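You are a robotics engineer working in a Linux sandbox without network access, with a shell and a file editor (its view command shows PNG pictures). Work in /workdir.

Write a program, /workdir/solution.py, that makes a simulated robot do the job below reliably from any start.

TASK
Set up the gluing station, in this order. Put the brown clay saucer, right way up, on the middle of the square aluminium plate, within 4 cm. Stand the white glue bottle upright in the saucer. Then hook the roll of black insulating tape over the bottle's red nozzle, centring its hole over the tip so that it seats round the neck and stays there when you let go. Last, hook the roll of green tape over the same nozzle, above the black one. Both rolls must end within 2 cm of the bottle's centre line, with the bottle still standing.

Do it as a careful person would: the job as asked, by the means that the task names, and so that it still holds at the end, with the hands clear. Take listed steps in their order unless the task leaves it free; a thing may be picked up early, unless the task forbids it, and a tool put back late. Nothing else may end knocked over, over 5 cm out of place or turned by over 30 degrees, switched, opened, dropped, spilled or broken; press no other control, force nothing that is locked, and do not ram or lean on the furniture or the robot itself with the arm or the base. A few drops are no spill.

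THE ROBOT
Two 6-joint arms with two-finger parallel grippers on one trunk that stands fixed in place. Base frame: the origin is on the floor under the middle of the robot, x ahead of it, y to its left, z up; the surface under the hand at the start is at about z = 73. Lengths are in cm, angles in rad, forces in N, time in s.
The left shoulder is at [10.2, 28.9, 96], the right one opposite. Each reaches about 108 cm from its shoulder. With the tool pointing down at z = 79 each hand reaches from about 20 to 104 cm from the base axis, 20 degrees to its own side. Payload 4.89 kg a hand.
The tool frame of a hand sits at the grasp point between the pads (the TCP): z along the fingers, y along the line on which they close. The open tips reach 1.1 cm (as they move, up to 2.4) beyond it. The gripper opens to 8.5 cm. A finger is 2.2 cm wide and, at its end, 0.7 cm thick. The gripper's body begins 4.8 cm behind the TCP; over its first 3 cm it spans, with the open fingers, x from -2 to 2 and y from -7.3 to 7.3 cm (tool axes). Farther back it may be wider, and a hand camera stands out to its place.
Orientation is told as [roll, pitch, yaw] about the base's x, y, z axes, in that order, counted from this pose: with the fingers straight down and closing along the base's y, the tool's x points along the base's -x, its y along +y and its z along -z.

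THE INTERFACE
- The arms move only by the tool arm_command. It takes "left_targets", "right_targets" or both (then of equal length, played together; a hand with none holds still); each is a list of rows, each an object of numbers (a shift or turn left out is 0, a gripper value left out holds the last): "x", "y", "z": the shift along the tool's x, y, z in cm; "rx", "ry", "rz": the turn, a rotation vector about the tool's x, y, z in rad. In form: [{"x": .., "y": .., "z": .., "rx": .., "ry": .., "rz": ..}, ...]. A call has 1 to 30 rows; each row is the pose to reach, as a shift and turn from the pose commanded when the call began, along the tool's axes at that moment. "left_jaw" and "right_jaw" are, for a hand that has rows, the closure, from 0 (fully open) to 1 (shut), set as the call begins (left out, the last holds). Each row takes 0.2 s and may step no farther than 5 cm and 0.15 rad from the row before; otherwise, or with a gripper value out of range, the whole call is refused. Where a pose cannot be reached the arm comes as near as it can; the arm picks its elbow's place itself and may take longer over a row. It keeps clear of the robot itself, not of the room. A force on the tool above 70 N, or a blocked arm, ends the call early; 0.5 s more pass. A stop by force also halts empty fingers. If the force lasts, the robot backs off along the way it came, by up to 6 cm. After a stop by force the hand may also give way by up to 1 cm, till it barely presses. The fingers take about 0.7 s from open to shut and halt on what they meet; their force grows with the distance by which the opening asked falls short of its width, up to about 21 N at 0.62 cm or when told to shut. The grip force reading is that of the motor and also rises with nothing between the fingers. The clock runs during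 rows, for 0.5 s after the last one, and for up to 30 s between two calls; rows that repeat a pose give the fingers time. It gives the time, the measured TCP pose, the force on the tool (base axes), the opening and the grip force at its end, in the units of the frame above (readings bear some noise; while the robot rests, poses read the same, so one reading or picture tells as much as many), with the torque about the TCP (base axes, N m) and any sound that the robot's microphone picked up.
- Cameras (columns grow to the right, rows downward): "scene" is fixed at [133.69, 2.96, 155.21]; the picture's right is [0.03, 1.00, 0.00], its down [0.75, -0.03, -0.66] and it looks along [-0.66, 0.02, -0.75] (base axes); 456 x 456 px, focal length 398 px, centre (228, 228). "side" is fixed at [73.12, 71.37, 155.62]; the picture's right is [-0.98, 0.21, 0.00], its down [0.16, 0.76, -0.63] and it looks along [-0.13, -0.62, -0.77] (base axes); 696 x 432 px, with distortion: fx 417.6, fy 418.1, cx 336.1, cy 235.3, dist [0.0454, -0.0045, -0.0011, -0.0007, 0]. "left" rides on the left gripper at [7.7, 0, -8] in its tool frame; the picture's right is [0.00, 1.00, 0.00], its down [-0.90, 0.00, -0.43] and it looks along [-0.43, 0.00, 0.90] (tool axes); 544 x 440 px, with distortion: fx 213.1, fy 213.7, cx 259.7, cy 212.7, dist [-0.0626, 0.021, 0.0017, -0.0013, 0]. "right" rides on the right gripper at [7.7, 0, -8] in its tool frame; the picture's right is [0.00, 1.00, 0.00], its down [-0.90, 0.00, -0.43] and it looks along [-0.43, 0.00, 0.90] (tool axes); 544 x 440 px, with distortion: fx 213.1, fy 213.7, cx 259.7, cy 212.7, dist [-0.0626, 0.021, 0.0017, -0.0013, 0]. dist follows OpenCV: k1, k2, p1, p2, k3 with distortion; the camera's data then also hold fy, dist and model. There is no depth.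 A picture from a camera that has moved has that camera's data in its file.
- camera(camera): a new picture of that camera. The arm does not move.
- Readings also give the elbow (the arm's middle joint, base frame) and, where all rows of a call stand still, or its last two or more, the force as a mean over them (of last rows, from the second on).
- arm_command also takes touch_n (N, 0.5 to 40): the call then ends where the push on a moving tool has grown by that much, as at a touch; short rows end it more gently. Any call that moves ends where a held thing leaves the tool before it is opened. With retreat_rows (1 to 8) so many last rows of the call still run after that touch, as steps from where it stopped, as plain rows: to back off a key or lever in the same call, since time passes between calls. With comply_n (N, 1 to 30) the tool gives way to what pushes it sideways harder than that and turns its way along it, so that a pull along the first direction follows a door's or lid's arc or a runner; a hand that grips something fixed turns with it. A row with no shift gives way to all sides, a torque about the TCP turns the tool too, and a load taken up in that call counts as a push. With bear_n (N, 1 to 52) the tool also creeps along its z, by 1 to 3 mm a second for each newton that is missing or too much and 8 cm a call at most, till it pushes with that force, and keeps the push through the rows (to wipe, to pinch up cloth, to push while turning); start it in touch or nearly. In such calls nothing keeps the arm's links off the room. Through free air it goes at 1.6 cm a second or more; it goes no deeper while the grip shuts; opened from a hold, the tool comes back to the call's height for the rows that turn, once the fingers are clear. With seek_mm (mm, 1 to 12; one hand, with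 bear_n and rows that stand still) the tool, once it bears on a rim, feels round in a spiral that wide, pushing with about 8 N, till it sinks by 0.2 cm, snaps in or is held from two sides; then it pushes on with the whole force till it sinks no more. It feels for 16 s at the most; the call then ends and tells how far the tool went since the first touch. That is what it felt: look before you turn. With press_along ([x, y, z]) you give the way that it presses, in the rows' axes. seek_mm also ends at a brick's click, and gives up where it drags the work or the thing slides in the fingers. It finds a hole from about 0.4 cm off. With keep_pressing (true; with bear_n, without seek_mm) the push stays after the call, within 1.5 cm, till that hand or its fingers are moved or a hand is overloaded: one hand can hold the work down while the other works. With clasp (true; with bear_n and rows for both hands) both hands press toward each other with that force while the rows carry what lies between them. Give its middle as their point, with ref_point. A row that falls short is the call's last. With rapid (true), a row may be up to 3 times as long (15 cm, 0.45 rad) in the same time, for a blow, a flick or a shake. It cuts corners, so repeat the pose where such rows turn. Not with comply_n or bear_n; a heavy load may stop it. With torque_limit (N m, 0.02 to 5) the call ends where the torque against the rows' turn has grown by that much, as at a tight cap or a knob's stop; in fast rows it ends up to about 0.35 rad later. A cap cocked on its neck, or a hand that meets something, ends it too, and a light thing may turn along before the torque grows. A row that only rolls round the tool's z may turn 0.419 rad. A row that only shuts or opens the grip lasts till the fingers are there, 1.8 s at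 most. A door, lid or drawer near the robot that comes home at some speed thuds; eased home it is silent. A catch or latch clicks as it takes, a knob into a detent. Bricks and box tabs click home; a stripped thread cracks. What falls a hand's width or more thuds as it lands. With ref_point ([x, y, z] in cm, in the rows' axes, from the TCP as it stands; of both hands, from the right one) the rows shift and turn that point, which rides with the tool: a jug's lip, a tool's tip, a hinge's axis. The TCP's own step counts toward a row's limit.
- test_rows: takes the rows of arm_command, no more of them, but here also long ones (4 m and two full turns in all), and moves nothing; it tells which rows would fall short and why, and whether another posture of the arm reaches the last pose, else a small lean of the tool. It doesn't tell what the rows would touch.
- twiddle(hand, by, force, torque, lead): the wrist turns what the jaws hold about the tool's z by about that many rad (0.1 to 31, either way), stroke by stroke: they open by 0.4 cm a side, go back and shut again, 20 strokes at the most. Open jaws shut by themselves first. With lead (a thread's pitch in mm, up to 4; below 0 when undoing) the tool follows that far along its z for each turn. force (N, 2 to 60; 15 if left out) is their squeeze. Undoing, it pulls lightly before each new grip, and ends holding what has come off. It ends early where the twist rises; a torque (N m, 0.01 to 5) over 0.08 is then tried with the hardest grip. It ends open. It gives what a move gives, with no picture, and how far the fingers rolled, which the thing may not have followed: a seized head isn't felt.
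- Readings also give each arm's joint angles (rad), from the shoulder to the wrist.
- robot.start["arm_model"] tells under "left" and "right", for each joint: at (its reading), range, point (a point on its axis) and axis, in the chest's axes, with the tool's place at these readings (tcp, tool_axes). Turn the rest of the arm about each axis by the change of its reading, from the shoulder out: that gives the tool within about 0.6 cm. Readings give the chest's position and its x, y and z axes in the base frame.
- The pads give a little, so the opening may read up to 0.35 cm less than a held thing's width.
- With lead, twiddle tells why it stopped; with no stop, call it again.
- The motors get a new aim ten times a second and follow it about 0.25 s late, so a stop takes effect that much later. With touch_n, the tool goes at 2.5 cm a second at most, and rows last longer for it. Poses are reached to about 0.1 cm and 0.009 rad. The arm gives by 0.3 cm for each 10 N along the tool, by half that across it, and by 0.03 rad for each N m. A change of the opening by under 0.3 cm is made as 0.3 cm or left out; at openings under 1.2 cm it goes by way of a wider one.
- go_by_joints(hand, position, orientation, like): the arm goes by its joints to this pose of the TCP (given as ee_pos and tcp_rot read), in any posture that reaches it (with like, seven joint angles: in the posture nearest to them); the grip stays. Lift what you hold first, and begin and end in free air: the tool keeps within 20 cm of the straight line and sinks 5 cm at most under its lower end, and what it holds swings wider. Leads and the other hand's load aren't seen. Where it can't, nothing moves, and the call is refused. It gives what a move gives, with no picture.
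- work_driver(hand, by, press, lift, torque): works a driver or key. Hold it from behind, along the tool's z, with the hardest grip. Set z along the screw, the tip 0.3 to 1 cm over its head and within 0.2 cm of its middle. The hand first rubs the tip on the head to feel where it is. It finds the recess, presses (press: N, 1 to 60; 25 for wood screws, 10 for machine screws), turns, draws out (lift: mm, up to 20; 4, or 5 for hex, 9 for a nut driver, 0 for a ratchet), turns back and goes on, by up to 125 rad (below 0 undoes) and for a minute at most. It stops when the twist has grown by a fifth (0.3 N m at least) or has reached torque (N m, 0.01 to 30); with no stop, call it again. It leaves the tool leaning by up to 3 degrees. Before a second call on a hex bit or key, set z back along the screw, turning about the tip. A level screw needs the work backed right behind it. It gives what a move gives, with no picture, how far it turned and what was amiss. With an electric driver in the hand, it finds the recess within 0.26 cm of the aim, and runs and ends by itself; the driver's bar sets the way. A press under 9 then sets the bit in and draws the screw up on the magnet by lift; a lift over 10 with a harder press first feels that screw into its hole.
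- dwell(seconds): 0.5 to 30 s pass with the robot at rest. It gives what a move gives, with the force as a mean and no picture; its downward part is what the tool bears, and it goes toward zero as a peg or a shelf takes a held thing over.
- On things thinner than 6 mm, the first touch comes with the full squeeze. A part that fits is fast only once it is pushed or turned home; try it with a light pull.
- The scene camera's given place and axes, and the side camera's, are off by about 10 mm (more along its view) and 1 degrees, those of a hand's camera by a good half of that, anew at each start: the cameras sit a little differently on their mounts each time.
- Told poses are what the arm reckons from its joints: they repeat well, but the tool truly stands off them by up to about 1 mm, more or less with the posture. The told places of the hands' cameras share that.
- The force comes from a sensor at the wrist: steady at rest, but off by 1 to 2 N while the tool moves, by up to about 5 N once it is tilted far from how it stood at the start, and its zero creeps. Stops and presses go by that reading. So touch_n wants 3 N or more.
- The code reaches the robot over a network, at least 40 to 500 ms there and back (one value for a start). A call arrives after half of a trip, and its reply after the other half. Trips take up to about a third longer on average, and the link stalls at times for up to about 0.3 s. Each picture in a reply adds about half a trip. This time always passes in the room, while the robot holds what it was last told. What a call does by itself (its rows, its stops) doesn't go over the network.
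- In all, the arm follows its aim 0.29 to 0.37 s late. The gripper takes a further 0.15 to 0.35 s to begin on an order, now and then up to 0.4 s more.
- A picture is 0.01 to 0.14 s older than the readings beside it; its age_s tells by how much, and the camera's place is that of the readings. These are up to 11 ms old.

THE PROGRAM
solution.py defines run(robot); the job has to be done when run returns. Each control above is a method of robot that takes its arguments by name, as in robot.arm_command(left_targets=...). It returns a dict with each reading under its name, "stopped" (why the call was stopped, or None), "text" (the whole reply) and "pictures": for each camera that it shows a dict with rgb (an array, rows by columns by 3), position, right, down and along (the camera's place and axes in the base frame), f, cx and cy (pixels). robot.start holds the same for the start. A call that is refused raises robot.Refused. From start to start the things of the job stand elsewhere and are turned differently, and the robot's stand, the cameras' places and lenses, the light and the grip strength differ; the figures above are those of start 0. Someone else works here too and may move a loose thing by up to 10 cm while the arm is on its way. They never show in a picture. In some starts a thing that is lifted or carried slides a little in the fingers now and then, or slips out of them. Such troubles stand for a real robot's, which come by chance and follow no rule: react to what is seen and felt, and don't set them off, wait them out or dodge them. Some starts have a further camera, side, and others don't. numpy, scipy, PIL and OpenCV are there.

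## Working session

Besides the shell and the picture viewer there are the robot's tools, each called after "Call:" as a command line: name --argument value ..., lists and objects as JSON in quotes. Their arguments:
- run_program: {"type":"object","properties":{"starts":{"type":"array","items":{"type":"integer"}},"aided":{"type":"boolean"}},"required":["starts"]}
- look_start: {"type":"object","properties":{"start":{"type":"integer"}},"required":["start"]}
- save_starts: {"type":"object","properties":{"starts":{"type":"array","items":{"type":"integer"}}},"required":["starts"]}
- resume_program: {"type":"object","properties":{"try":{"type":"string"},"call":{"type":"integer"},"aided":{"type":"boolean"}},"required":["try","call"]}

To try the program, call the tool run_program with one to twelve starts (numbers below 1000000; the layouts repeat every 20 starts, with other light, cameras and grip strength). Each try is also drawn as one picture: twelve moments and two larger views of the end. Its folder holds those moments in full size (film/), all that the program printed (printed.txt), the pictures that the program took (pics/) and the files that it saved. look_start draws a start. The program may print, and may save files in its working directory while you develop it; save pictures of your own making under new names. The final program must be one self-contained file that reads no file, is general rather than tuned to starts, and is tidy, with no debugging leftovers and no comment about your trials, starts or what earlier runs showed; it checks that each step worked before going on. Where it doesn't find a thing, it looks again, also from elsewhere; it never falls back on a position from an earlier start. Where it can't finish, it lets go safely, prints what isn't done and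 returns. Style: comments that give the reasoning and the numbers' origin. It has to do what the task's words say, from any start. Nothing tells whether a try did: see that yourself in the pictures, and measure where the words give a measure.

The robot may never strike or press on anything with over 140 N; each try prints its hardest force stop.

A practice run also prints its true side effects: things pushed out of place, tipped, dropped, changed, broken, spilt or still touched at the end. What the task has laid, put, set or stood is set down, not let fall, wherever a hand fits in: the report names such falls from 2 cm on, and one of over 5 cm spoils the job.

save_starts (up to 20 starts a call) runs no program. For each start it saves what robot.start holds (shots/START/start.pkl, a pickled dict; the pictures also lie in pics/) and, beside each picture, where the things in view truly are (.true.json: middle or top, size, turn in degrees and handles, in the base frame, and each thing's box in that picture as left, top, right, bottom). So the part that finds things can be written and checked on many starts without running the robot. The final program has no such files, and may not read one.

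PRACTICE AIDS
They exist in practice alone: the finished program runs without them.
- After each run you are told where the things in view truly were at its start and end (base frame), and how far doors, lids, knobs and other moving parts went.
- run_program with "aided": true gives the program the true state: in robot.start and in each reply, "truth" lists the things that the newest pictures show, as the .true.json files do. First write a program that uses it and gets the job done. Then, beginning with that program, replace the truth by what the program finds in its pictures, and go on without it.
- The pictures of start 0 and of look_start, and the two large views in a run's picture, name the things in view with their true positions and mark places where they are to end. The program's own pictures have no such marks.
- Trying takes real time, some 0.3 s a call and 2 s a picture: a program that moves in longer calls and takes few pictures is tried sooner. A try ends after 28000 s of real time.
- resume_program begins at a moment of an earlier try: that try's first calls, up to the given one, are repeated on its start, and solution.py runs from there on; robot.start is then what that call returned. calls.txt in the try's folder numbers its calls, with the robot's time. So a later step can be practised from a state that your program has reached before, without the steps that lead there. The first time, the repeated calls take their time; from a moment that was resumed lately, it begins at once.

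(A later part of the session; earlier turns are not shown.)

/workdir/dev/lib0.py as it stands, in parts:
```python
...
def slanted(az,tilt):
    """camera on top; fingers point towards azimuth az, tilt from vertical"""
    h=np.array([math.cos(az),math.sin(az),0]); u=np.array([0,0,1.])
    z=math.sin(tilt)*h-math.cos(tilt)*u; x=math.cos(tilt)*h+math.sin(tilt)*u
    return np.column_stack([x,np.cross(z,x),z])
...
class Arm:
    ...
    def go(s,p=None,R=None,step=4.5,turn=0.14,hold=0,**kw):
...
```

View /workdir/view/m.png

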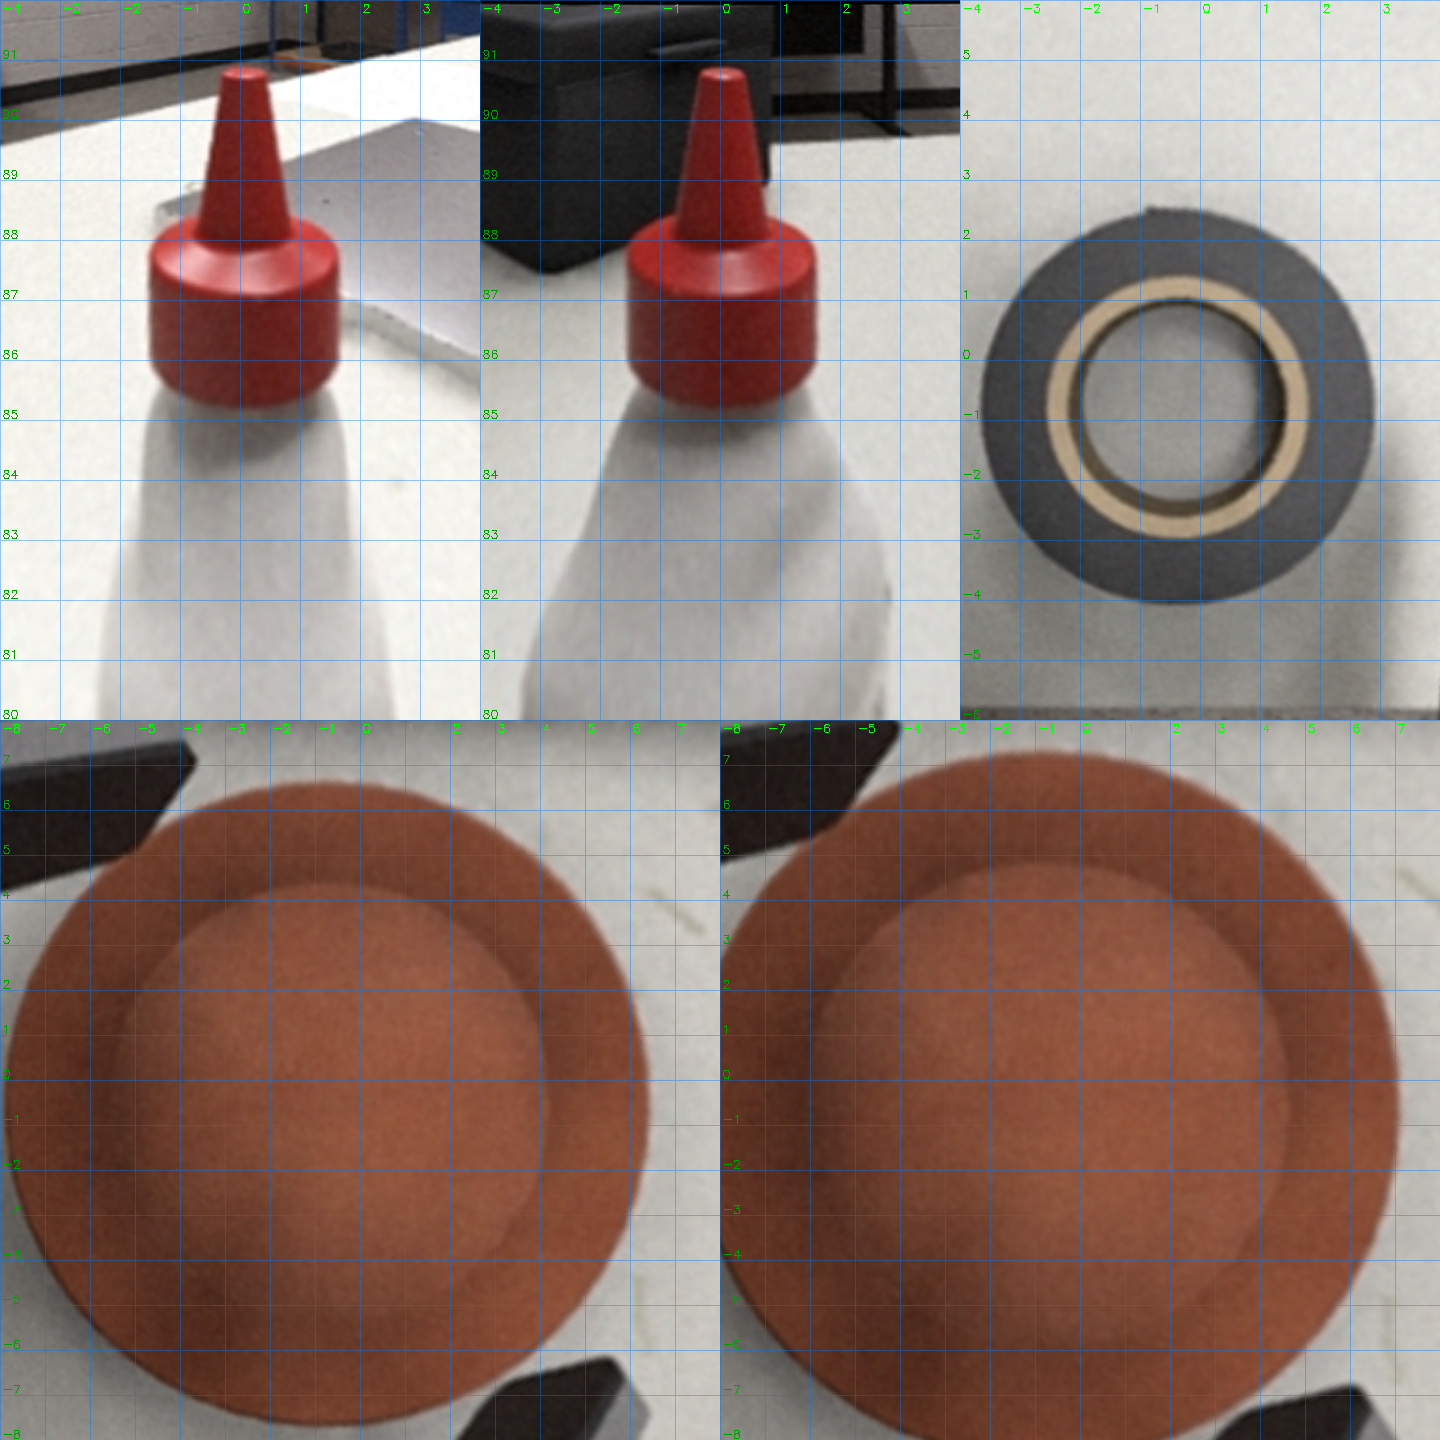

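```bash
cd /workdir; cat > dev/mech.py <<'E'
LOG=[]
d=math.radians
UP=np.array([0,0,1.])
def snap(robot,cam,tag,arm):
    rep=robot.camera(camera=cam)
    LOG.append(dict(tag=tag,side=arm.side,pic=rep['pictures'][cam],p=arm.p,R=arm.R,w=arm.w,truth=rep.get('truth')))
    return rep
def find(th,n,near=None):
    c=[t for t in th if t['name']==n]
    if not c: return None
    if near is not None: c.sort(key=lambda t:np.linalg.norm(np.array(t['centre'])[:2]-near[:2]))
    return c[0]
def tip(w): return np.interp(w,[0,2.5,4.25,6.2,8.5],[2.45,2.4,2.25,1.85,1.1])
def hvec(a): return np.array([math.cos(a),math.sin(a),0])
def show(arm,n,near,tag):
    t=find(arm.rep['truth'],n,near)
    if t: print('   ##',tag,t['centre'],'tilt',t['tilt'],'yaw',t['yaw'],'rel',np.round(np.array(t['centre'])-arm.p,2))
    return t
def radial(arm,p):
    b=arm.kin.pt[0]; return math.atan2(p[1]-b[1],p[0]-b[0])
def run(robot):
    try: job(robot)
    finally: pickle.dump(LOG,open('log.pkl','wb'))
def job(robot):
    th=robot.start['truth']
    C=lambda t:np.array(t.get('centre',t.get('top')),float)
    bot=C(find(th,'glue bottle')); sau=C(find(th,'clay saucer')); plate=C(find(th,'aluminium base plate'))
    blk=C(find(th,'insulating tape',np.array([70,60]))); grn=C(find(th,'insulating tape',np.array([80,-60])))
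    L=Arm(robot,'left'); Rr=Arm(robot,'right')
    # saucer
    A=L; sg=1
    def rim(az,t=d(38)):
        h=hvec(az); z=math.sin(t)*h-math.cos(t)*UP; y=-sg*(math.cos(t)*h+math.sin(t)*UP)
        return np.column_stack([np.cross(y,z),y,z])
    az=radial(A,sau); R=rim(az)
    def tcp(c,az,R): return np.r_[c[:2],c[2]]+UP*1.25-5.95*hvec(az)-R[:,2]*2.4
    A.go([A.p[0],A.p[1]-10,102],R,jaw=0.73)
    p=tcp(np.r_[sau[:2],73],az,R)
    A.go(np.r_[(p-5*R[:,2])[:2],100]); A.go(p-5*R[:,2]); snap(robot,A.side,'sau_pre',A)
    t=show(A,'clay saucer',None,'pre'); sau=C(t); p=tcp(np.r_[sau[:2],73],az,R)
    A.go(p-4*R[:,2]); A.go(p,step=0.7,hold=1,touch_n=6)
    A.go(jaw=1,hold=3); show(A,'clay saucer',None,'grip')
    A.go(A.p+UP*4,step=1); snap(robot,A.side,'sau_lift',A); show(A,'clay saucer',None,'lift')
    az=radial(A,plate)-d(10); R=rim(az); p=tcp(plate,az,R)
    A.go(p+UP*2.5,R,step=2); snap(robot,A.side,'sau_over',A); show(A,'clay saucer',None,'over')
    A.go(p-UP*0.6,step=0.2,touch_n=3.5); show(A,'clay saucer',None,'down')
    A.go(jaw=0.73,hold=3); A.go(A.p-5*A.R[:,2],step=1.5); t=show(A,'clay saucer',None,'placed'); sau=C(t)
    A.go(np.r_[A.p[:2],100],jaw=0)
    # bottle
    R=slanted(radial(A,bot)-d(20),d(44)); off=lambda R:-R[:,2]*(tip(3)-0.85)+R[:,0]*0.2
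    A.go(np.r_[bot[:2],100],R); snap(robot,A.side,'bot_pre',A); bot=C(show(A,'glue bottle',None,'pre'))
    p=np.r_[bot[:2],86.7]+off(R)
    A.go(p+UP*6); snap(robot,A.side,'bot_near',A); A.go(p,step=1.5,jaw=0.3); A.go(jaw=1,hold=3); show(A,'glue bottle',None,'grip'); snap(robot,A.side,'bot_grip',A)
    A.go(A.p+UP*5.5,step=1); snap(robot,A.side,'bot_lift',A); show(A,'glue bottle',None,'lift')
    R=slanted(radial(A,sau)-d(20),d(44)); p=np.r_[sau[:2],86.7+1.8]+off(R)
    A.go(p+UP*3.7,R,step=2); snap(robot,A.side,'bot_over',A); show(A,'glue bottle',None,'over')
    A.go(p+UP*1.5,step=1); A.go(p-UP*0.5,step=0.15,touch_n=3.5); show(A,'glue bottle',None,'down')
    A.go(jaw=0.3,hold=3); A.go(A.p+UP*7,step=1.5,jaw=0); snap(robot,A.side,'bot_placed',A); t=show(A,'glue bottle',None,'placed'); bot=C(t)
    for A,sg,rol,nm in ((L,1,blk,'blk'),(Rr,-1,grn,'grn')):
        if A is Rr:
            L.go(np.r_[L.p[:2],102]); L.go([70,45,105],slanted(d(-25),d(44)))
            A.go(R=slanted(d(100),0))
        R=slanted(radial(A,rol)-sg*d(20),d(44)); off=lambda R:-R[:,2]*tip(6.2)+R[:,0]*1.1
        A.go(np.r_[A.p[:2],100]); A.go(np.r_[rol[:2],100],R); A.go(np.r_[rol[:2],82]); snap(robot,A.side,nm+'_pre',A); rol=C(show(A,'insulating tape',rol,'pre'))
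        p=np.r_[rol[:2],73.3]+off(R)
        A.go(p+UP*4); snap(robot,A.side,nm+'_near',A); A.go(p,step=1); A.go(jaw=1,hold=3); show(A,'insulating tape',A.p,'grip'); snap(robot,A.side,nm+'_grip',A)
        A.go(A.p+UP*21,step=2); snap(robot,A.side,nm+'_lift',A); show(A,'insulating tape',A.p,'lift')
        R=slanted(radial(A,bot)-sg*d(20),d(44))
        A.go(np.r_[bot[:2],94]+off(R),R,step=2); snap(robot,A.side,nm+'_over',A); t=show(A,'insulating tape',A.p,'over'); bot=C(show(A,'glue bottle',None,'bottle'))
        if np.linalg.norm(C(t)-A.p)>4: print('LOST'); continue
        p=A.p+np.r_[bot[:2]-C(t)[:2],0]
        A.go(p-UP*3.5,step=1,hold=1); snap(robot,A.side,nm+'_mid',A); show(A,'insulating tape',A.p,'mid')
        A.go(p-UP*8,step=0.17,touch_n=3.5); snap(robot,A.side,nm+'_down',A); show(A,'insulating tape',A.p,'down'); show(A,'glue bottle',None,'bottle')
        A.go(jaw=0,hold=3); A.go(A.p+UP*8,step=1.5); snap(robot,A.side,nm+'_placed',A); show(A,'insulating tape',A.p,'placed'); show(A,'glue bottle',None,'bottle')
    A.go(A.p+UP*3-12*hvec(radial(A,bot))); snap(robot,A.side,'end',A)
E
cat dev/lib0.py dev/mech.py > solution.py; sed -i 's/        print(f"{s.side\[0\]} t=.*/        if s.rep["stopped"] or "jaw" in str(kw) or np.linalg.norm(s.p-p)>0.3: print(f"{s.side[0]} t={s.rep['"'"'time'"'"']:.1f} p={s.p} err={np.round(s.p-p,2)} w={s.w} F={s.F} g={s.rep[s.side+'"'"'_grasp_force'"'"']} stop={s.rep['"'"'stopped'"'"']}")/' solution.py; python3 -c "import ast;ast.parse(open('solution.py').read())"
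```

```text
(no output)
```

Call:
run_program --starts '[13]' --aided true

```text
start 13: the program ran to its end; ended at 109 s after 69 calls; force stops 0; side effects: spare insulating tape is still touched; picture: runs/003_start13/film.png
truly, at the start (base frame, cm): clay saucer middle [70.9, 6.0, 74.2], turned -106.0 degrees; aluminium base plate top [94.1, 0.4, 74.3], turned 0.0 degrees; glue bottle middle [78.0, 36.3, 81.7], turned -44.0 degrees; plant saucer top [70.9, 6.0, 73.5], turned -106.0 degrees; insulating tape middle [62.7, 47.2, 73.9], turned 98.0 degrees; insulating tape middle [83.4, -26.8, 73.9], turned -68.0 degrees; adapter flange middle [64.1, -21.6, 74.0], turned 0.0 degrees; force sensor middle [70.1, -15.4, 75.5], turned 10.0 degrees; thumb nut middle [68.9, -22.6, 73.5], turned 0.0 degrees
truly, at the end (base frame, cm): clay saucer middle [94.2, 0.2, 75.5], turned -113.0 degrees; aluminium base plate top [94.1, 0.4, 74.3], turned 0.0 degrees; glue bottle middle [94.1, 0.3, 83.5], turned -69.0 degrees; plant saucer top [94.2, 0.2, 74.8], turned -113.0 degrees; insulating tape middle [94.1, 0.3, 87.8], turned 64.0 degrees; insulating tape middle [83.3, -4.9, 97.7], turned -53.0 degrees; force sensor middle [70.1, -15.4, 75.5], turned 10.0 degrees; thumb nut middle [68.9, -22.6, 73.5], turned 0.0 degrees; adapter flange middle [64.1, -21.6, 74.0], turned 0.0 degrees; short wooden stick middle [77.5, -39.7, 73.3], turned to 0.0 degrees (shut 0.0, open 100.0)
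truly, parts that move: sensor case lid turns from 0 (shut) to 105 (open) degrees: -0 at the start, -0 to -0 on the way, -0 at the end; short wooden stick turns from 0 (shut) to 100 (open) degrees: 0 at the start, 0 to 0 on the way, 0 at the end; short wooden stick turns from 0 (shut) to 100 (open) degrees: 0 at the start, 0 to 0 on the way, 0 at the end; short wooden stick turns from 0 (shut) to 100 (open) degrees: 0 at the start, 0 to 0 on the way, 0 at the end; short wooden stick turns from 0 (shut) to 100 (open) degrees: -0 at the start, -0 to -0 on the way, -0 at the end; short wooden stick turns from 0 (shut) to 100 (open) degrees: -0 at the start, -0 to -0 on the way, -0 at the end
9 p=[77.27 36.68 87.95] err=[-0.01  0.    0.  ] w=2.91 F=[ 2.4  1.2 -2.1] g=40.0 stop=None
   ## grip [78.0, 36.3, 81.8] tilt 0 yaw -44.0 rel [ 0.73 -0.38 -6.15]
   ## lift [78.0, 36.3, 87.2] tilt 0 yaw -44.0 rel [ 0.8  -0.39 -6.14]
   ## over [94.1, 0.3, 87.2] tilt 0 yaw -69.0 rel [ 0.54 -0.52 -6.33]
l t=45.4 p=[93.6   0.86 89.89] err=[0.03 0.02 0.67] w=2.91 F=[ 2.1  2.1 -3.8] g=40.3 stop=stopped in row 13 (left hand): the force on the tool changed by as much as was asked; the commanded pose now lies on the row's line, as far along as the tool got
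   ## down [94.1, 0.3, 83.6] tilt 0 yaw -69.0 rel [ 0.5  -0.56 -6.29]
l t=47.3 p=[93.6   0.86 89.89] err=[0. 0. 0.] w=5.95 F=[ 2.5  2.1 -2. ] g=0.0 stop=None
l t=49.1 p=[93.58  0.82 96.85] err=[-0.02 -0.04 -0.04] w=8.53 F=[ 2.5  2.5 -2.2] g=0.0 stop=None
   ## placed [94.1, 0.3, 83.5] tilt 0 yaw -69.0 rel [  0.52  -0.52 -13.35]
   ## pre [62.7, 47.2, 73.9] tilt 0 yaw 98.0 rel [ 0.03 -0.01 -8.11]
l t=60.2 p=[62.3  47.32 75.35] err=[-0.01  0.   -0.02] w=6.17 F=[ 2.5  1.6 -2.1] g=39.5 stop=None
   ## grip [62.7, 47.2, 74.0] tilt 0 yaw 98.0 rel [ 0.4  -0.12 -1.35]
   ## lift [62.7, 47.3, 94.9] tilt 0 yaw 98.0 rel [ 0.42 -0.07 -1.42]
   ## over [94.1, 0.4, 94.8] tilt 1 yaw 64.0 rel [ 0.3  -0.32 -1.4 ]
   ## bottle [94.1, 0.3, 83.5] tilt 0 yaw -69.0 rel [  0.3   -0.42 -12.7 ]
   ## mid [94.2, 0.3, 91.4] tilt 1 yaw 64.0 rel [ 0.37 -0.29 -1.34]
l t=77.4 p=[93.8   0.61 89.2 ] err=[ 0.   -0.01  1.  ] w=6.08 F=[ 2.4  2.8 -1. ] g=37.1 stop=stopped in row 24 (left hand): the force on the tool changed by as much as was asked; the commanded pose now lies on the row's line, as far along as the tool got
   ## down [94.1, 0.3, 87.8] tilt 1 yaw 64.0 rel [ 0.3  -0.31 -1.4 ]
   ## bottle [94.1, 0.3, 83.5] tilt 0 yaw -69.0 rel [ 0.3  -0.31 -5.7 ]
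l t=79.5 p=[93.8   0.61 89.2 ] err=[0. 0. 0.] w=8.53 F=[ 2.1  2.7 -1.7] g=0.1 stop=None
   ## placed [94.1, 0.3, 87.8] tilt 1 yaw 64.0 rel [ 0.28 -0.29 -9.35]
   ## bottle [94.1, 0.3, 83.5] tilt 0 yaw -69.0 rel [  0.28  -0.29 -13.65]
   ## pre [83.4, -26.8, 73.9] tilt 0 yaw -68.0 rel [-0.16 -0.02 -8.06]
r t=100.1 p=[ 82.98 -27.07  75.39] err=[-0.01  0.    0.01] w=6.11 F=[ 0.3 -4.9  3.8] g=39.1 stop=None
   ## grip [83.4, -26.8, 74.0] tilt 0 yaw -68.0 rel [ 0.42  0.27 -1.39]
   ## lift [83.3, -26.8, 95.0] tilt 0 yaw -68.0 rel [ 0.41  0.26 -1.41]
   ## over [94.1, 0.3, 87.8] tilt 1 yaw 64.0 rel [ 0.41  0.36 -8.34]
   ## bottle [94.1, 0.3, 83.5] tilt 0 yaw -69.0 rel [  0.41   0.36 -12.64]
LOST
```

```bash
cd /workdir; head -14 runs/003_start13/printed.txt | cut -c1-200; cat > dev/mont.py <<'E'
import pickle,cv2,numpy as np,sys,glob
def mont(ims,n=3,out='/workdir/view/ex.png'):
    ims=list(ims)
    while len(ims)%n: ims.append(ims[0]*0)
    cv2.imwrite(out,np.vstack([np.hstack(ims[i:i+n]) for i in range(0,len(ims),n)])[...,::-1])
if __name__=='__main__':
    L=pickle.load(open(glob.glob(f'/workdir/runs/{sys.argv[1]}*/log.pkl')[0],'rb'))
    ims=[]
    for l in L:
        if len(sys.argv)>2 and l['tag'] not in sys.argv[2:]: continue
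        im=l['pic']['rgb'].copy(); cv2.putText(im,l['tag'],(5,20),0,0.6,(255,255,0),2); ims.append(im)
    mont(ims)
E
python3 dev/mont.py 003 sau_pre sau_lift sau_over bot_grip bot_over bot_placed blk_grip blk_over blk_mid blk_down blk_placed grn_over
```

```text
l t=2.5 p=[ 59.88  24.28 102.04] err=[-0.04 -0.02  0.04] w=2.29 F=[ 1.7  1.5 -2.2] g=0.1 stop=None
   ## pre [70.9, 6.0, 74.2] tilt 0 yaw -106.0 rel [ 9.24 -5.19 -5.92]
l t=11.3 p=[64.4   9.57 76.12] err=[-0.01  0.01 -0.02] w=0.71 F=[ 1.5  1.5 -2.3] g=39.2 stop=None
   ## grip [70.9, 6.0, 74.5] tilt 3 yaw -106.0 rel [ 6.5  -3.57 -1.62]
   ## lift [70.9, 6.1, 78.5] tilt 3 yaw -106.0 rel [ 6.51 -3.54 -1.68]
   ## over [94.2, 0.2, 78.2] tilt 3 yaw -113.0 rel [ 6.12 -4.46 -1.82]
l t=20.1 p=[88.07  4.65 77.61] err=[ 0.03 -0.04  0.77] w=0.71 F=[ 2.1  2.1 -1.5] g=39.6 stop=stopped in row 15 (left hand): the force on the tool changed by as much as was asked; the commanded pose no
   ## down [94.2, 0.2, 75.9] tilt 4 yaw -113.0 rel [ 6.13 -4.45 -1.71]
l t=22.0 p=[88.07  4.65 77.61] err=[0. 0. 0.] w=2.36 F=[ 1.9  2.2 -1.9] g=0.1 stop=None
   ## placed [94.2, 0.2, 75.5] tilt 0 yaw -113.0 rel [ 8.74 -6.27 -6.03]
l t=25.3 p=[85.53  6.42 99.97] err=[ 0.07 -0.05 -0.03] w=8.49 F=[ 2.6  2.  -2. ] g=0.1 stop=None
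   ## pre [78.0, 36.3, 81.7] tilt 0 yaw -44.0 rel [ 5.000e-02  1.000e-02 -1.819e+01]
l t=31.6 p=[77.28 36.68 87.95] err=[0.1  0.01 0.03] w=5.95 F=[ 2.6  1.3 -2. ] g=0.0 stop=None
l t=33.9 p=[77.27 36.68 87.95] err=[-0.01  0.    0.  ] w=2.91 F=[ 2.4  1.2 -2.1] g=40.0 stop=None
```

View /workdir/view/ex.png

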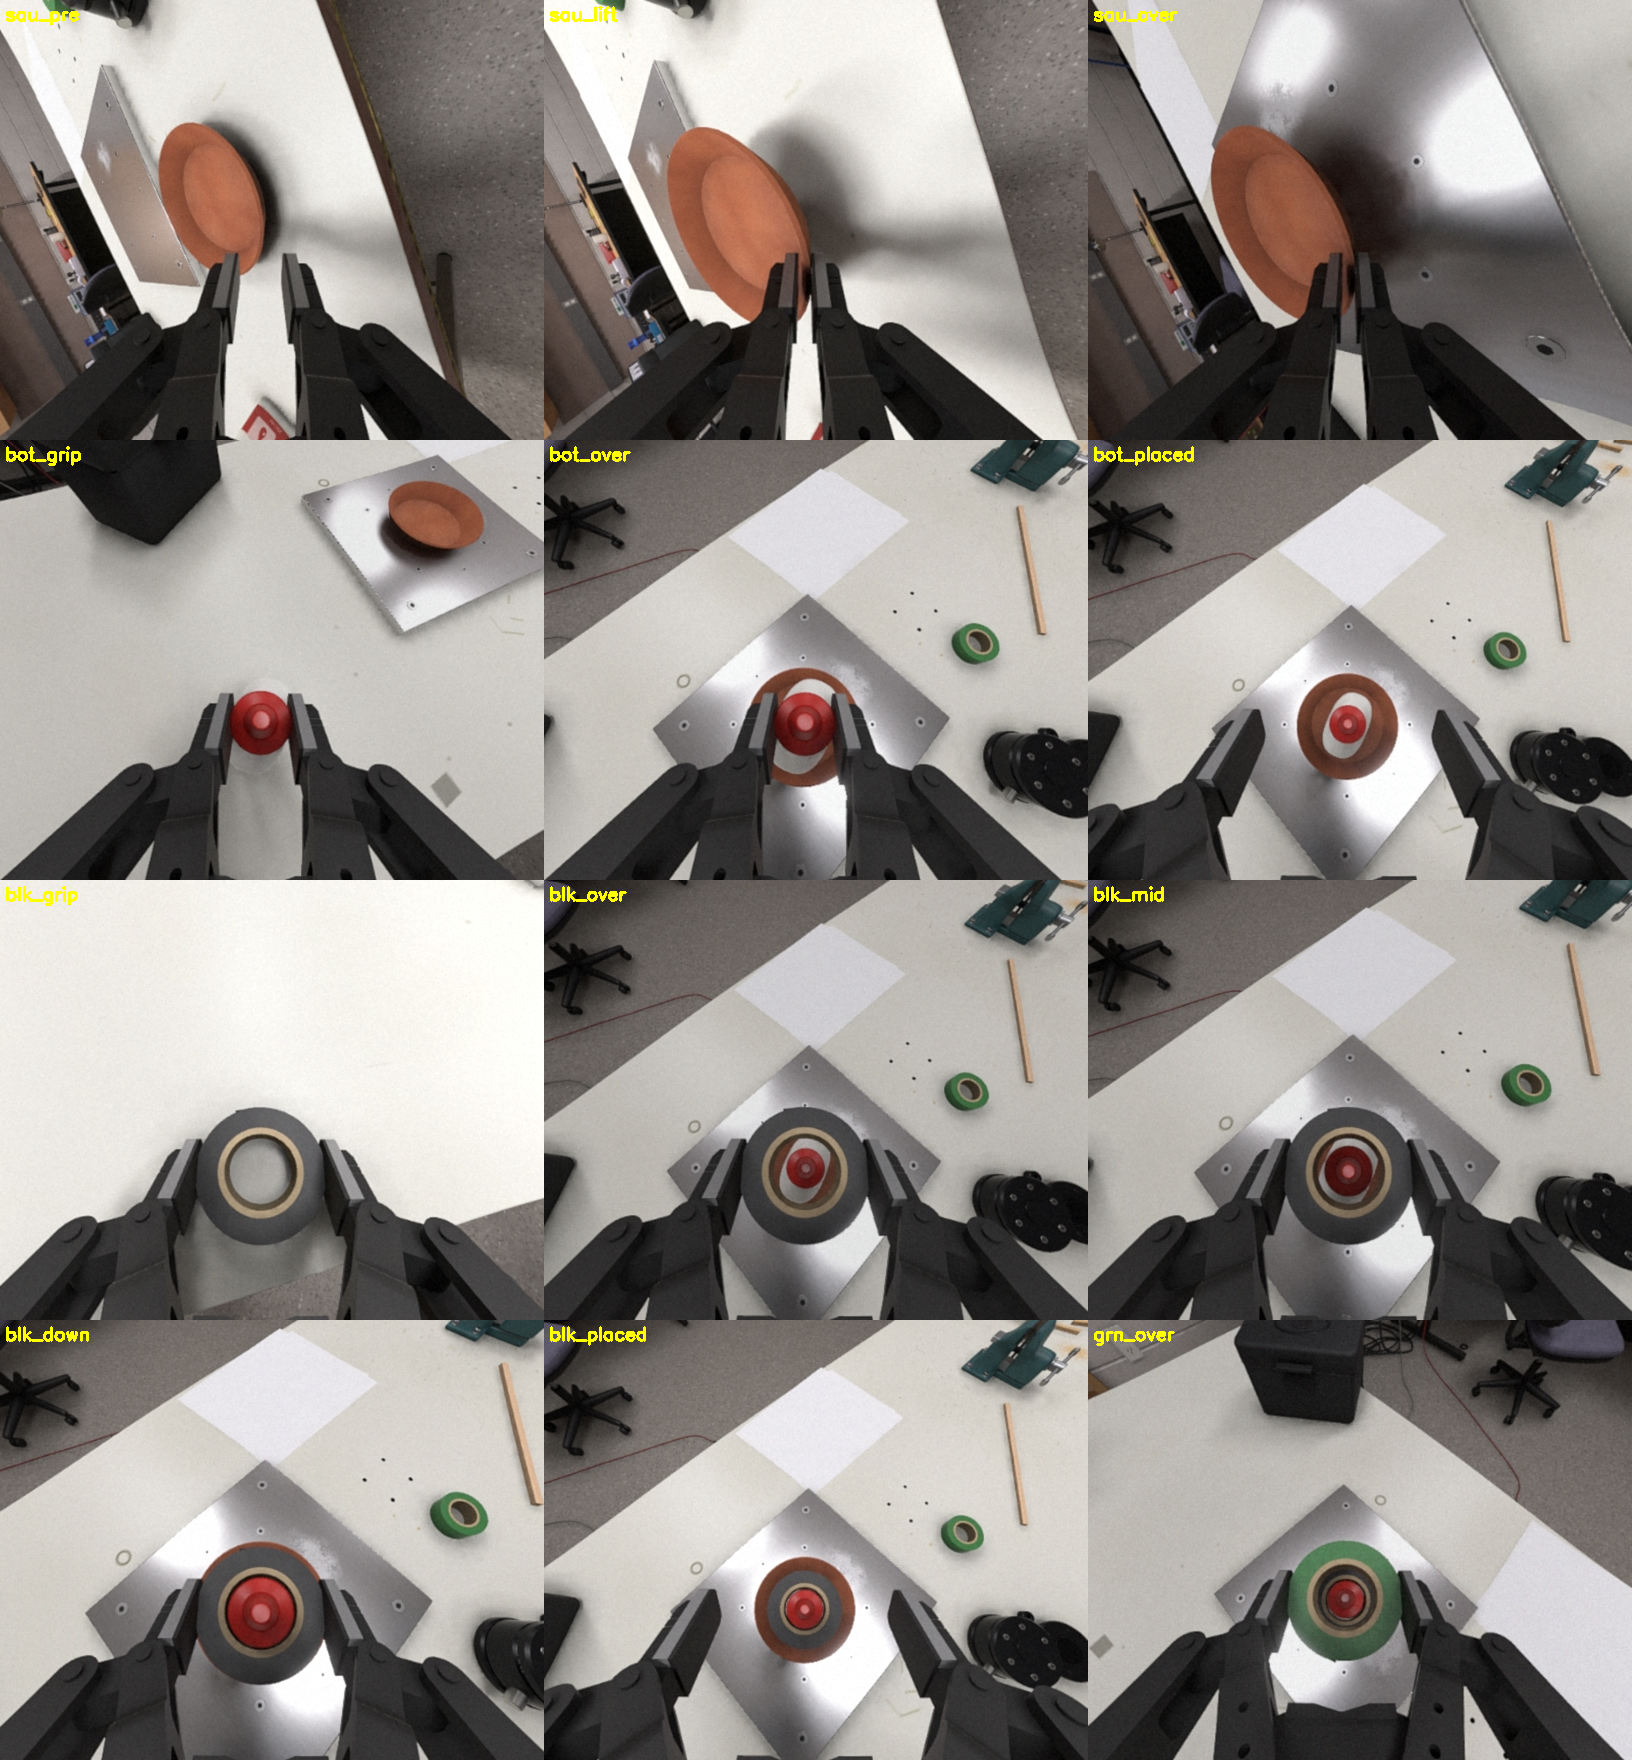

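```bash
cd /workdir; python3 - <<'E'
s=open('dev/mech.py').read()
s=s.replace("np.array(t['centre'])[:2]-near[:2]","np.array(t['centre'])[:len(near)]-near").replace("t=d(38)","t=d(35)").replace("5.95*hvec","6.0*hvec")
s=s.replace("def run(robot):\n","def run(robot):\n    import sys; sys.stdout=open('out.txt','w',buffering=1)\n")
s=s.replace("    # saucer\n","    print('start',sau,bot,blk,grn)\n")
open('dev/mech.py','w').write(s)
s=open('dev/lib0.py').read()
i=s.index('        print(f"{s.side[0]}'); j=s.index('\n',i)
s=s[:i]+'''        if s.rep['stopped'] or np.linalg.norm(s.p-p)>0.3 or s.rep[s.side+'_grasp_force']>5: print(f"{s.side[0]} t={s.rep['time']:.1f} p={s.p} err={np.round(s.p-p,2)} w={s.w} F={s.F} g={s.rep[s.side+'_grasp_force']} stop={s.rep['stopped']}")'''+s[j:]
open('dev/lib0.py','w').write(s)
E
cat dev/lib0.py dev/mech.py > solution.py
```

```text
(no output)
```

Call:
run_program --starts '[2,3,5,6,8,10,14,18]' --aided true

```text
start 2: the program ran to its end; ended at 116 s after 76 calls; force stops 0; side effects: none; picture: runs/004_start2/film.png
truly, at the start (base frame, cm): clay saucer middle [52.8, 0.2, 74.2], turned 88.0 degrees; aluminium base plate top [84.1, 0.4, 74.3], turned 0.0 degrees; glue bottle middle [75.0, 23.9, 81.7], turned -152.0 degrees; plant saucer top [52.8, 0.2, 73.5], turned 88.0 degrees; insulating tape middle [52.0, 34.8, 73.9], turned 7.0 degrees; insulating tape middle [71.8, -38.0, 73.9], turned 103.0 degrees; force sensor middle [60.1, -15.4, 75.5], turned 10.0 degrees; adapter flange middle [54.1, -21.6, 74.0], turned 0.0 degrees; thumb nut middle [58.9, -22.6, 73.5], turned 0.0 degrees
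truly, at the end (base frame, cm): clay saucer middle [58.2, -0.3, 74.2], turned 91.0 degrees; aluminium base plate top [84.1, 0.4, 74.3], turned 0.0 degrees; glue bottle middle [58.2, -0.3, 82.2], turned -176.0 degrees; plant saucer top [58.2, -0.3, 73.5], turned 91.0 degrees; insulating tape middle [58.3, -0.3, 86.5], turned -22.0 degrees; insulating tape middle [58.1, -0.3, 88.4], turned 138.0 degrees; force sensor middle [60.1, -15.4, 75.5], turned 10.0 degrees; adapter flange middle [54.1, -21.6, 74.0], turned 0.0 degrees; thumb nut middle [58.9, -22.6, 73.5], turned 0.0 degrees; sensor case lid middle [108.8, 36.5, 86.0], turned to -0.0 degrees (shut 0.0, open 105.0)
truly, parts that move: sensor case lid turns from 0 (shut) to 105 (open) degrees: -0 at the start, -0 to -0 on the way, -0 at the end; short wooden stick turns from 0 (shut) to 100 (open) degrees: 0 at the start, 0 to 0 on the way, 0 at the end; short wooden stick turns from 0 (shut) to 100 (open) degrees: 0 at the start, 0 to 0 on the way, 0 at the end; short wooden stick turns from 0 (shut) to 100 (open) degrees: 0 at the start, 0 to 0 on the way, 0 at the end; short wooden stick turns from 0 (shut) to 100 (open) degrees: -0 at the start, -0 to -0 on the way, -0 at the end; short wooden stick turns from 0 (shut) to 100 (open) degrees: -0 at the start, -0 to -0 on the way, -0 at the end; long wooden stick turns from 0 (shut) to 100 (open) degrees: -0 at the start, -0 to -0 on the way, -0 at the end; vice handle turns from 0 (shut) to 4368 (open) degrees: 708.4 at the start, 708.4 to 708.4 on the way, 708.4 at the end

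start 3: the program ran to its end; ended at 129 s after 76 calls; force stops 0; side effects: none; picture: runs/004_start3/film.png
truly, at the start (base frame, cm): clay saucer middle [65.5, 11.6, 74.2], turned 38.0 degrees; aluminium base plate top [94.1, 5.4, 74.3], turned 0.0 degrees; glue bottle middle [84.9, 35.3, 81.7], turned -70.0 degrees; plant saucer top [65.5, 11.6, 73.5], turned 38.0 degrees; insulating tape middle [77.7, 44.8, 73.9], turned 44.0 degrees; insulating tape middle [65.5, -34.1, 73.9], turned -17.0 degrees; adapter flange middle [64.1, -16.6, 74.0], turned 0.0 degrees; force sensor middle [70.1, -10.4, 75.5], turned 10.0 degrees; thumb nut middle [68.9, -17.6, 73.5], turned 0.0 degrees
truly, at the end (base frame, cm): clay saucer middle [94.0, 5.4, 75.5], turned 32.0 degrees; aluminium base plate top [94.1, 5.4, 74.3], turned 0.0 degrees; glue bottle middle [94.0, 5.6, 83.5], turned -87.0 degrees; plant saucer top [94.0, 5.4, 74.8], turned 32.0 degrees; insulating tape middle [94.0, 5.6, 87.8], turned 20.0 degrees; insulating tape middle [94.0, 5.6, 89.7], turned 3.0 degrees; force sensor middle [70.1, -10.4, 75.5], turned 10.0 degrees; thumb nut middle [68.9, -17.6, 73.5], turned 0.0 degrees; adapter flange middle [64.1, -16.6, 74.0], turned 0.0 degrees
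truly, parts that move: sensor case lid turns from 0 (shut) to 105 (open) degrees: -0 at the start, -0 to -0 on the way, -0 at the end; short wooden stick turns from 0 (shut) to 100 (open) degrees: 0 at the start, 0 to 0 on the way, 0 at the end; short wooden stick turns from 0 (shut) to 100 (open) degrees: 0 at the start, 0 to 0 on the way, 0 at the end; short wooden stick turns from 0 (shut) to 100 (open) degrees: 0 at the start, 0 to 0 on the way, 0 at the end; short wooden stick turns from 0 (shut) to 100 (open) degrees: -0 at the start, -0 to -0 on the way, -0 at the end; short wooden stick turns from 0 (shut) to 100 (open) degrees: -0 at the start, -0 to -0 on the way, -0 at the end; vice handle turns from 0 (shut) to 4368 (open) degrees: 708.4 at the start, 708.4 to 708.4 on the way, 708.4 at the end; vice jaw slides from 0 (shut) to 36 (open) mm: 5.9 at the start, 5.9 to 5.9 on the way, 5.9 at the end

start 5: the program ran to its end; ended at 110 s after 70 calls; force stops 0; side effects: spare insulating tape tipped; spare insulating tape on the floor; spare insulating tape was dropped, not set down; picture: runs/004_start5/film.png
truly, at the start (base frame, cm): clay saucer middle [72.9, 1.2, 74.2], turned -161.0 degrees; aluminium base plate top [94.1, 0.4, 74.3], turned 0.0 degrees; glue bottle middle [97.4, 44.4, 81.7], turned 8.0 degrees; plant saucer top [72.9, 1.2, 73.5], turned -161.0 degrees; insulating tape middle [72.4, 29.4, 73.9], turned 144.0 degrees; insulating tape middle [100.3, -35.7, 73.9], turned 68.0 degrees; adapter flange middle [64.1, -21.6, 74.0], turned 0.0 degrees; force sensor middle [70.1, -15.4, 75.5], turned 10.0 degrees; thumb nut middle [68.9, -22.6, 73.5], turned 0.0 degrees
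truly, at the end (base frame, cm): clay saucer middle [94.1, 0.4, 75.5], turned -164.0 degrees; aluminium base plate top [94.1, 0.4, 74.3], turned 0.0 degrees; glue bottle middle [97.5, 44.4, 81.7], turned 8.0 degrees; plant saucer top [94.1, 0.4, 74.8], turned -164.0 degrees; insulating tape middle [97.5, 44.4, 86.0], turned 148.0 degrees; insulating tape middle [185.0, -11.1, 3.6], turned -163.0 degrees; force sensor middle [70.1, -15.4, 75.5], turned 10.0 degrees; thumb nut middle [68.9, -22.6, 73.5], turned 0.0 degrees; adapter flange middle [64.1, -21.6, 74.0], turned 0.0 degrees
truly, parts that move: sensor case lid turns from 0 (shut) to 105 (open) degrees: -0 at the start, -0 to -0 on the way, -0 at the end; short wooden stick turns from 0 (shut) to 100 (open) degrees: 0 at the start, 0 to 0 on the way, 0 at the end; short wooden stick turns from 0 (shut) to 100 (open) degrees: 0 at the start, 0 to 0 on the way, 0 at the end; short wooden stick turns from 0 (shut) to 100 (open) degrees: -0 at the start, -0 to -0 on the way, -0 at the end; long wooden stick turns from 0 (shut) to 100 (open) degrees: -0 at the start, -0 to -0 on the way, -0 at the end; short wooden stick turns from 0 (shut) to 100 (open) degrees: -0 at the start, -0 to -0 on the way, -0 at the end; long wooden stick turns from 0 (shut) to 100 (open) degrees: -0 at the start, -0 to -0 on the way, -0 at the end; vice jaw slides from 0 (shut) to 36 (open) mm: 5.9 at the start, 5.9 to 5.9 on the way, 5.9 at the end

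start 6: the program ran to its end; ended at 131 s after 76 calls; force stops 0; side effects: none; picture: runs/004_start6/film.png
truly, at the start (base frame, cm): clay saucer middle [62.6, -5.0, 74.2], turned 3.0 degrees; aluminium base plate top [84.1, -4.6, 74.3], turned 0.0 degrees; glue bottle middle [59.5, 37.6, 81.7], turned -63.0 degrees; plant saucer top [62.6, -5.0, 73.5], turned 3.0 degrees; insulating tape middle [76.4, 40.4, 73.9], turned -122.0 degrees; insulating tape middle [83.0, -37.3, 73.9], turned 31.0 degrees; force sensor middle [60.1, -20.4, 75.5], turned 10.0 degrees; thumb nut middle [58.9, -27.6, 73.5], turned 0.0 degrees; adapter flange middle [54.1, -26.6, 74.0], turned 0.0 degrees; short wooden stick middle [67.5, -44.7, 73.3], turned to 0.0 degrees (shut 0.0, open 100.0)
truly, at the end (base frame, cm): clay saucer middle [58.8, 0.9, 74.2], turned 5.0 degrees; aluminium base plate top [84.1, -4.6, 74.3], turned 0.0 degrees; glue bottle middle [58.8, 1.0, 82.2], turned -96.0 degrees; plant saucer top [58.8, 0.9, 73.5], turned 5.0 degrees; insulating tape middle [58.8, 1.0, 86.5], turned -164.0 degrees; insulating tape middle [58.9, 1.1, 88.4], turned 67.0 degrees; force sensor middle [60.1, -20.4, 75.5], turned 10.0 degrees; adapter flange middle [54.1, -26.6, 74.0], turned 0.0 degrees; thumb nut middle [58.9, -27.6, 73.5], turned 0.0 degrees
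truly, parts that move: short wooden stick turns from 0 (shut) to 100 (open) degrees: 0 at the start, 0 to 0 on the way, 0 at the end; sensor case lid turns from 0 (shut) to 105 (open) degrees: -0 at the start, -0 to -0 on the way, -0 at the end; short wooden stick turns from 0 (shut) to 100 (open) degrees: 0 at the start, 0 to 0 on the way, 0 at the end; short wooden stick turns from 0 (shut) to 100 (open) degrees: 0 at the start, 0 to 0 on the way, 0 at the end; short wooden stick turns from 0 (shut) to 100 (open) degrees: -0 at the start, -0 to -0 on the way, -0 at the end; short wooden stick turns from 0 (shut) to 100 (open) degrees: -0 at the start, -0 to -0 on the way, -0 at the end

start 8: the program ran to its end; ended at 100 s after 69 calls; force stops 0; side effects: none; picture: runs/004_start8/film.png
truly, at the start (base frame, cm): clay saucer middle [58.3, 5.6, 74.2], turned 105.0 degrees; aluminium base plate top [84.1, 0.4, 74.3], turned 0.0 degrees; glue bottle middle [74.2, 23.1, 81.7], turned -160.0 degrees; plant saucer top [58.3, 5.6, 73.5], turned 105.0 degrees; insulating tape middle [58.4, 33.6, 73.9], turned -178.0 degrees; insulating tape middle [73.8, -20.5, 73.9], turned -2.0 degrees; force sensor middle [60.1, -15.4, 75.5], turned 10.0 degrees; adapter flange middle [54.1, -21.6, 74.0], turned 0.0 degrees; thumb nut middle [58.9, -22.6, 73.5], turned 0.0 degrees
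truly, at the end (base frame, cm): clay saucer middle [84.1, 0.6, 75.5], turned 103.0 degrees; aluminium base plate top [84.1, 0.4, 74.3], turned 0.0 degrees; glue bottle middle [84.1, 0.6, 83.5], turned -172.0 degrees; plant saucer top [84.1, 0.6, 74.8], turned 103.0 degrees; insulating tape middle [84.1, 0.6, 87.8], turned 164.0 degrees; insulating tape middle [73.8, -20.5, 73.9], turned -10.0 degrees; force sensor middle [60.1, -15.4, 75.5], turned 10.0 degrees; thumb nut middle [58.9, -22.6, 73.5], turned 0.0 degrees; adapter flange middle [54.1, -21.6, 74.0], turned 0.0 degrees; short wooden stick middle [67.5, -39.7, 73.3], turned to 0.0 degrees (shut 0.0, open 100.0); sensor case lid middle [108.8, 36.5, 86.0], turned to -0.0 degrees (shut 0.0, open 105.0)
truly, parts that move: sensor case lid turns from 0 (shut) to 105 (open) degrees: -0 at the start, -0 to -0 on the way, -0 at the end; short wooden stick turns from 0 (shut) to 100 (open) degrees: 0 at the start, 0 to 0 on the way, 0 at the end; short wooden stick turns from 0 (shut) to 100 (open) degrees: 0 at the start, 0 to 0 on the way, 0 at the end; short wooden stick turns from 0 (shut) to 100 (open) degrees: 0 at the start, 0 to 0 on the way, 0 at the end; short wooden stick turns from 0 (shut) to 100 (open) degrees: -0 at the start, -0 to -0 on the way, -0 at the end; short wooden stick turns from 0 (shut) to 100 (open) degrees: -0 at the start, -0 to -0 on the way, -0 at the end

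start 10: the program ran to its end; ended at 135 s after 69 calls; force stops 0; side effects: spare insulating tape tipped; picture: runs/004_start10/film.png
truly, at the start (base frame, cm): clay saucer middle [63.8, 10.1, 74.2], turned -79.0 degrees; aluminium base plate top [94.1, 5.4, 74.3], turned 0.0 degrees; glue bottle middle [84.2, 49.9, 81.7], turned -147.0 degrees; plant saucer top [63.8, 10.1, 73.5], turned -79.0 degrees; insulating tape middle [63.7, 45.0, 73.9], turned 39.0 degrees; insulating tape middle [89.4, -23.5, 73.9], turned -159.0 degrees; adapter flange middle [64.1, -16.6, 74.0], turned 0.0 degrees; force sensor middle [70.1, -10.4, 75.5], turned 10.0 degrees
truly, at the end (base frame, cm): clay saucer middle [94.2, 5.5, 75.5], turned -82.0 degrees; aluminium base plate top [94.1, 5.4, 74.3], turned 0.0 degrees; glue bottle middle [94.3, 5.4, 83.5], turned -174.0 degrees; plant saucer top [94.2, 5.5, 74.8], turned -82.0 degrees; insulating tape middle [94.3, 5.5, 87.8], turned 10.0 degrees; insulating tape middle [90.6, -18.6, 76.1], turned -151.0 degrees; force sensor middle [70.1, -10.4, 75.5], turned 10.0 degrees; thumb nut middle [68.9, -17.6, 73.5], turned 0.0 degrees; short wooden stick middle [77.5, -34.7, 73.3], turned to 0.0 degrees (shut 0.0, open 100.0); adapter flange middle [64.1, -16.6, 74.0], turned 0.0 degrees; short wooden stick middle [80.8, -39.8, 73.3], turned to 0.0 degrees (shut 0.0, open 100.0); short wooden stick middle [84.0, -44.8, 73.3], turned -57.0 degrees; short wooden stick middle [87.3, -49.8, 73.3], turned to -0.0 degrees (shut 0.0, open 100.0); short wooden stick middle [90.5, -54.9, 73.3], turned to -0.0 degrees (shut 0.0, open 100.0)
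truly, parts that move: sensor case lid turns from 0 (shut) to 105 (open) degrees: -0 at the start, -0 to -0 on the way, -0 at the end; short wooden stick turns from 0 (shut) to 100 (open) degrees: 0 at the start, 0 to 0 on the way, 0 at the end; short wooden stick turns from 0 (shut) to 100 (open) degrees: 0 at the start, 0 to 0 on the way, 0 at the end; short wooden stick turns from 0 (shut) to 100 (open) degrees: -0 at the start, -0 to -0 on the way, -0 at the end; short wooden stick turns from 0 (shut) to 100 (open) degrees: -0 at the start, -0 to -0 on the way, -0 at the end

start 14: the program ran to its end; ended at 129 s after 76 calls; force stops 0; side effects: none; picture: runs/004_start14/film.png
truly, at the start (base frame, cm): clay saucer middle [66.8, 3.5, 74.2], turned 153.0 degrees; aluminium base plate top [89.1, 0.4, 74.3], turned 0.0 degrees; glue bottle middle [90.6, 25.5, 81.7], turned 165.0 degrees; plant saucer top [66.8, 3.5, 73.5], turned 153.0 degrees; insulating tape middle [66.7, 43.7, 73.9], turned 145.0 degrees; insulating tape middle [89.9, -36.6, 73.9], turned -101.0 degrees; adapter flange middle [59.1, -21.6, 74.0], turned 0.0 degrees; force sensor middle [65.1, -15.4, 75.5], turned 10.0 degrees; thumb nut middle [63.9, -22.6, 73.5], turned 0.0 degrees; short wooden stick middle [72.5, -39.7, 73.3], turned to 0.0 degrees (shut 0.0, open 100.0)
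truly, at the end (base frame, cm): clay saucer middle [89.2, 0.5, 75.5], turned 150.0 degrees; aluminium base plate top [89.1, 0.4, 74.3], turned 0.0 degrees; glue bottle middle [89.3, 0.5, 83.5], turned 150.0 degrees; plant saucer top [89.2, 0.5, 74.8], turned 150.0 degrees; insulating tape middle [89.3, 0.5, 87.8], turned 117.0 degrees; insulating tape middle [89.3, 0.5, 89.7], turned -78.0 degrees; force sensor middle [65.1, -15.4, 75.5], turned 10.0 degrees; thumb nut middle [63.9, -22.6, 73.5], turned 0.0 degrees; adapter flange middle [59.1, -21.6, 74.0], turned 0.0 degrees
truly, parts that move: short wooden stick turns from 0 (shut) to 100 (open) degrees: 0 at the start, 0 to 0 on the way, 0 at the end; sensor case lid turns from 0 (shut) to 105 (open) degrees: -0 at the start, -0 to -0 on the way, -0 at the end; short wooden stick turns from 0 (shut) to 100 (open) degrees: 0 at the start, 0 to 0 on the way, 0 at the end; short wooden stick turns from 0 (shut) to 100 (open) degrees: 0 at the start, 0 to 0 on the way, 0 at the end; short wooden stick turns from 0 (shut) to 100 (open) degrees: -0 at the start, -0 to -0 on the way, -0 at the end; short wooden stick turns from 0 (shut) to 100 (open) degrees: -0 at the start, -0 to -0 on the way, -0 at the end; long wooden stick turns from 0 (shut) to 100 (open) degrees: -0 at the start, -0 to -0 on the way, -0 at the end; long wooden stick turns from 0 (shut) to 100 (open) degrees: -0 at the start, -0 to -0 on the way, -0 at the end

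start 18: the program ran to its end; ended at 117 s after 69 calls; force stops 0; side effects: glue bottle tipped; spare insulating tape was dropped, not set down; picture: runs/004_start18/film.png
truly, at the start (base frame, cm): clay saucer middle [68.2, -1.6, 74.2], turned -115.0 degrees; aluminium base plate top [89.1, -4.6, 74.3], turned 0.0 degrees; glue bottle middle [80.6, 33.7, 81.7], turned 121.0 degrees; plant saucer top [68.2, -1.6, 73.5], turned -115.0 degrees; insulating tape middle [82.1, 21.8, 73.9], turned 111.0 degrees; insulating tape middle [96.8, -26.2, 73.9], turned -14.0 degrees; force sensor middle [65.1, -20.4, 75.5], turned 10.0 degrees; adapter flange middle [59.1, -26.6, 74.0], turned 0.0 degrees; thumb nut middle [63.9, -27.6, 73.5], turned 0.0 degrees
truly, at the end (base frame, cm): clay saucer middle [89.2, -4.6, 75.5], turned -123.0 degrees; aluminium base plate top [89.1, -4.6, 74.3], turned 0.0 degrees; glue bottle middle [89.8, 15.5, 75.1], turned 56.0 degrees; plant saucer top [89.2, -4.6, 74.8], turned -123.0 degrees; insulating tape middle [73.3, 19.7, 73.9], turned 105.0 degrees; insulating tape middle [89.8, 15.4, 78.0], turned 10.0 degrees; force sensor middle [65.1, -20.4, 75.5], turned 10.0 degrees; sensor case lid middle [113.8, 31.5, 86.0], turned to -0.0 degrees (shut 0.0, open 105.0)
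truly, parts that move: sensor case lid turns from 0 (shut) to 105 (open) degrees: -0 at the start, -0 to -0 on the way, -0 at the end; short wooden stick turns from 0 (shut) to 100 (open) degrees: 0 at the start, 0 to 0 on the way, 0 at the end; short wooden stick turns from 0 (shut) to 100 (open) degrees: 0 at the start, 0 to 0 on the way, 0 at the end; short wooden stick turns from 0 (shut) to 100 (open) degrees: 0 at the start, 0 to 0 on the way, 0 at the end; short wooden stick turns from 0 (shut) to 100 (open) degrees: -0 at the start, -0 to -0 on the way, -0 at the end; short wooden stick turns from 0 (shut) to 100 (open) degrees: -0 at the start, -0 to -0 on the way, -0 at the end
```

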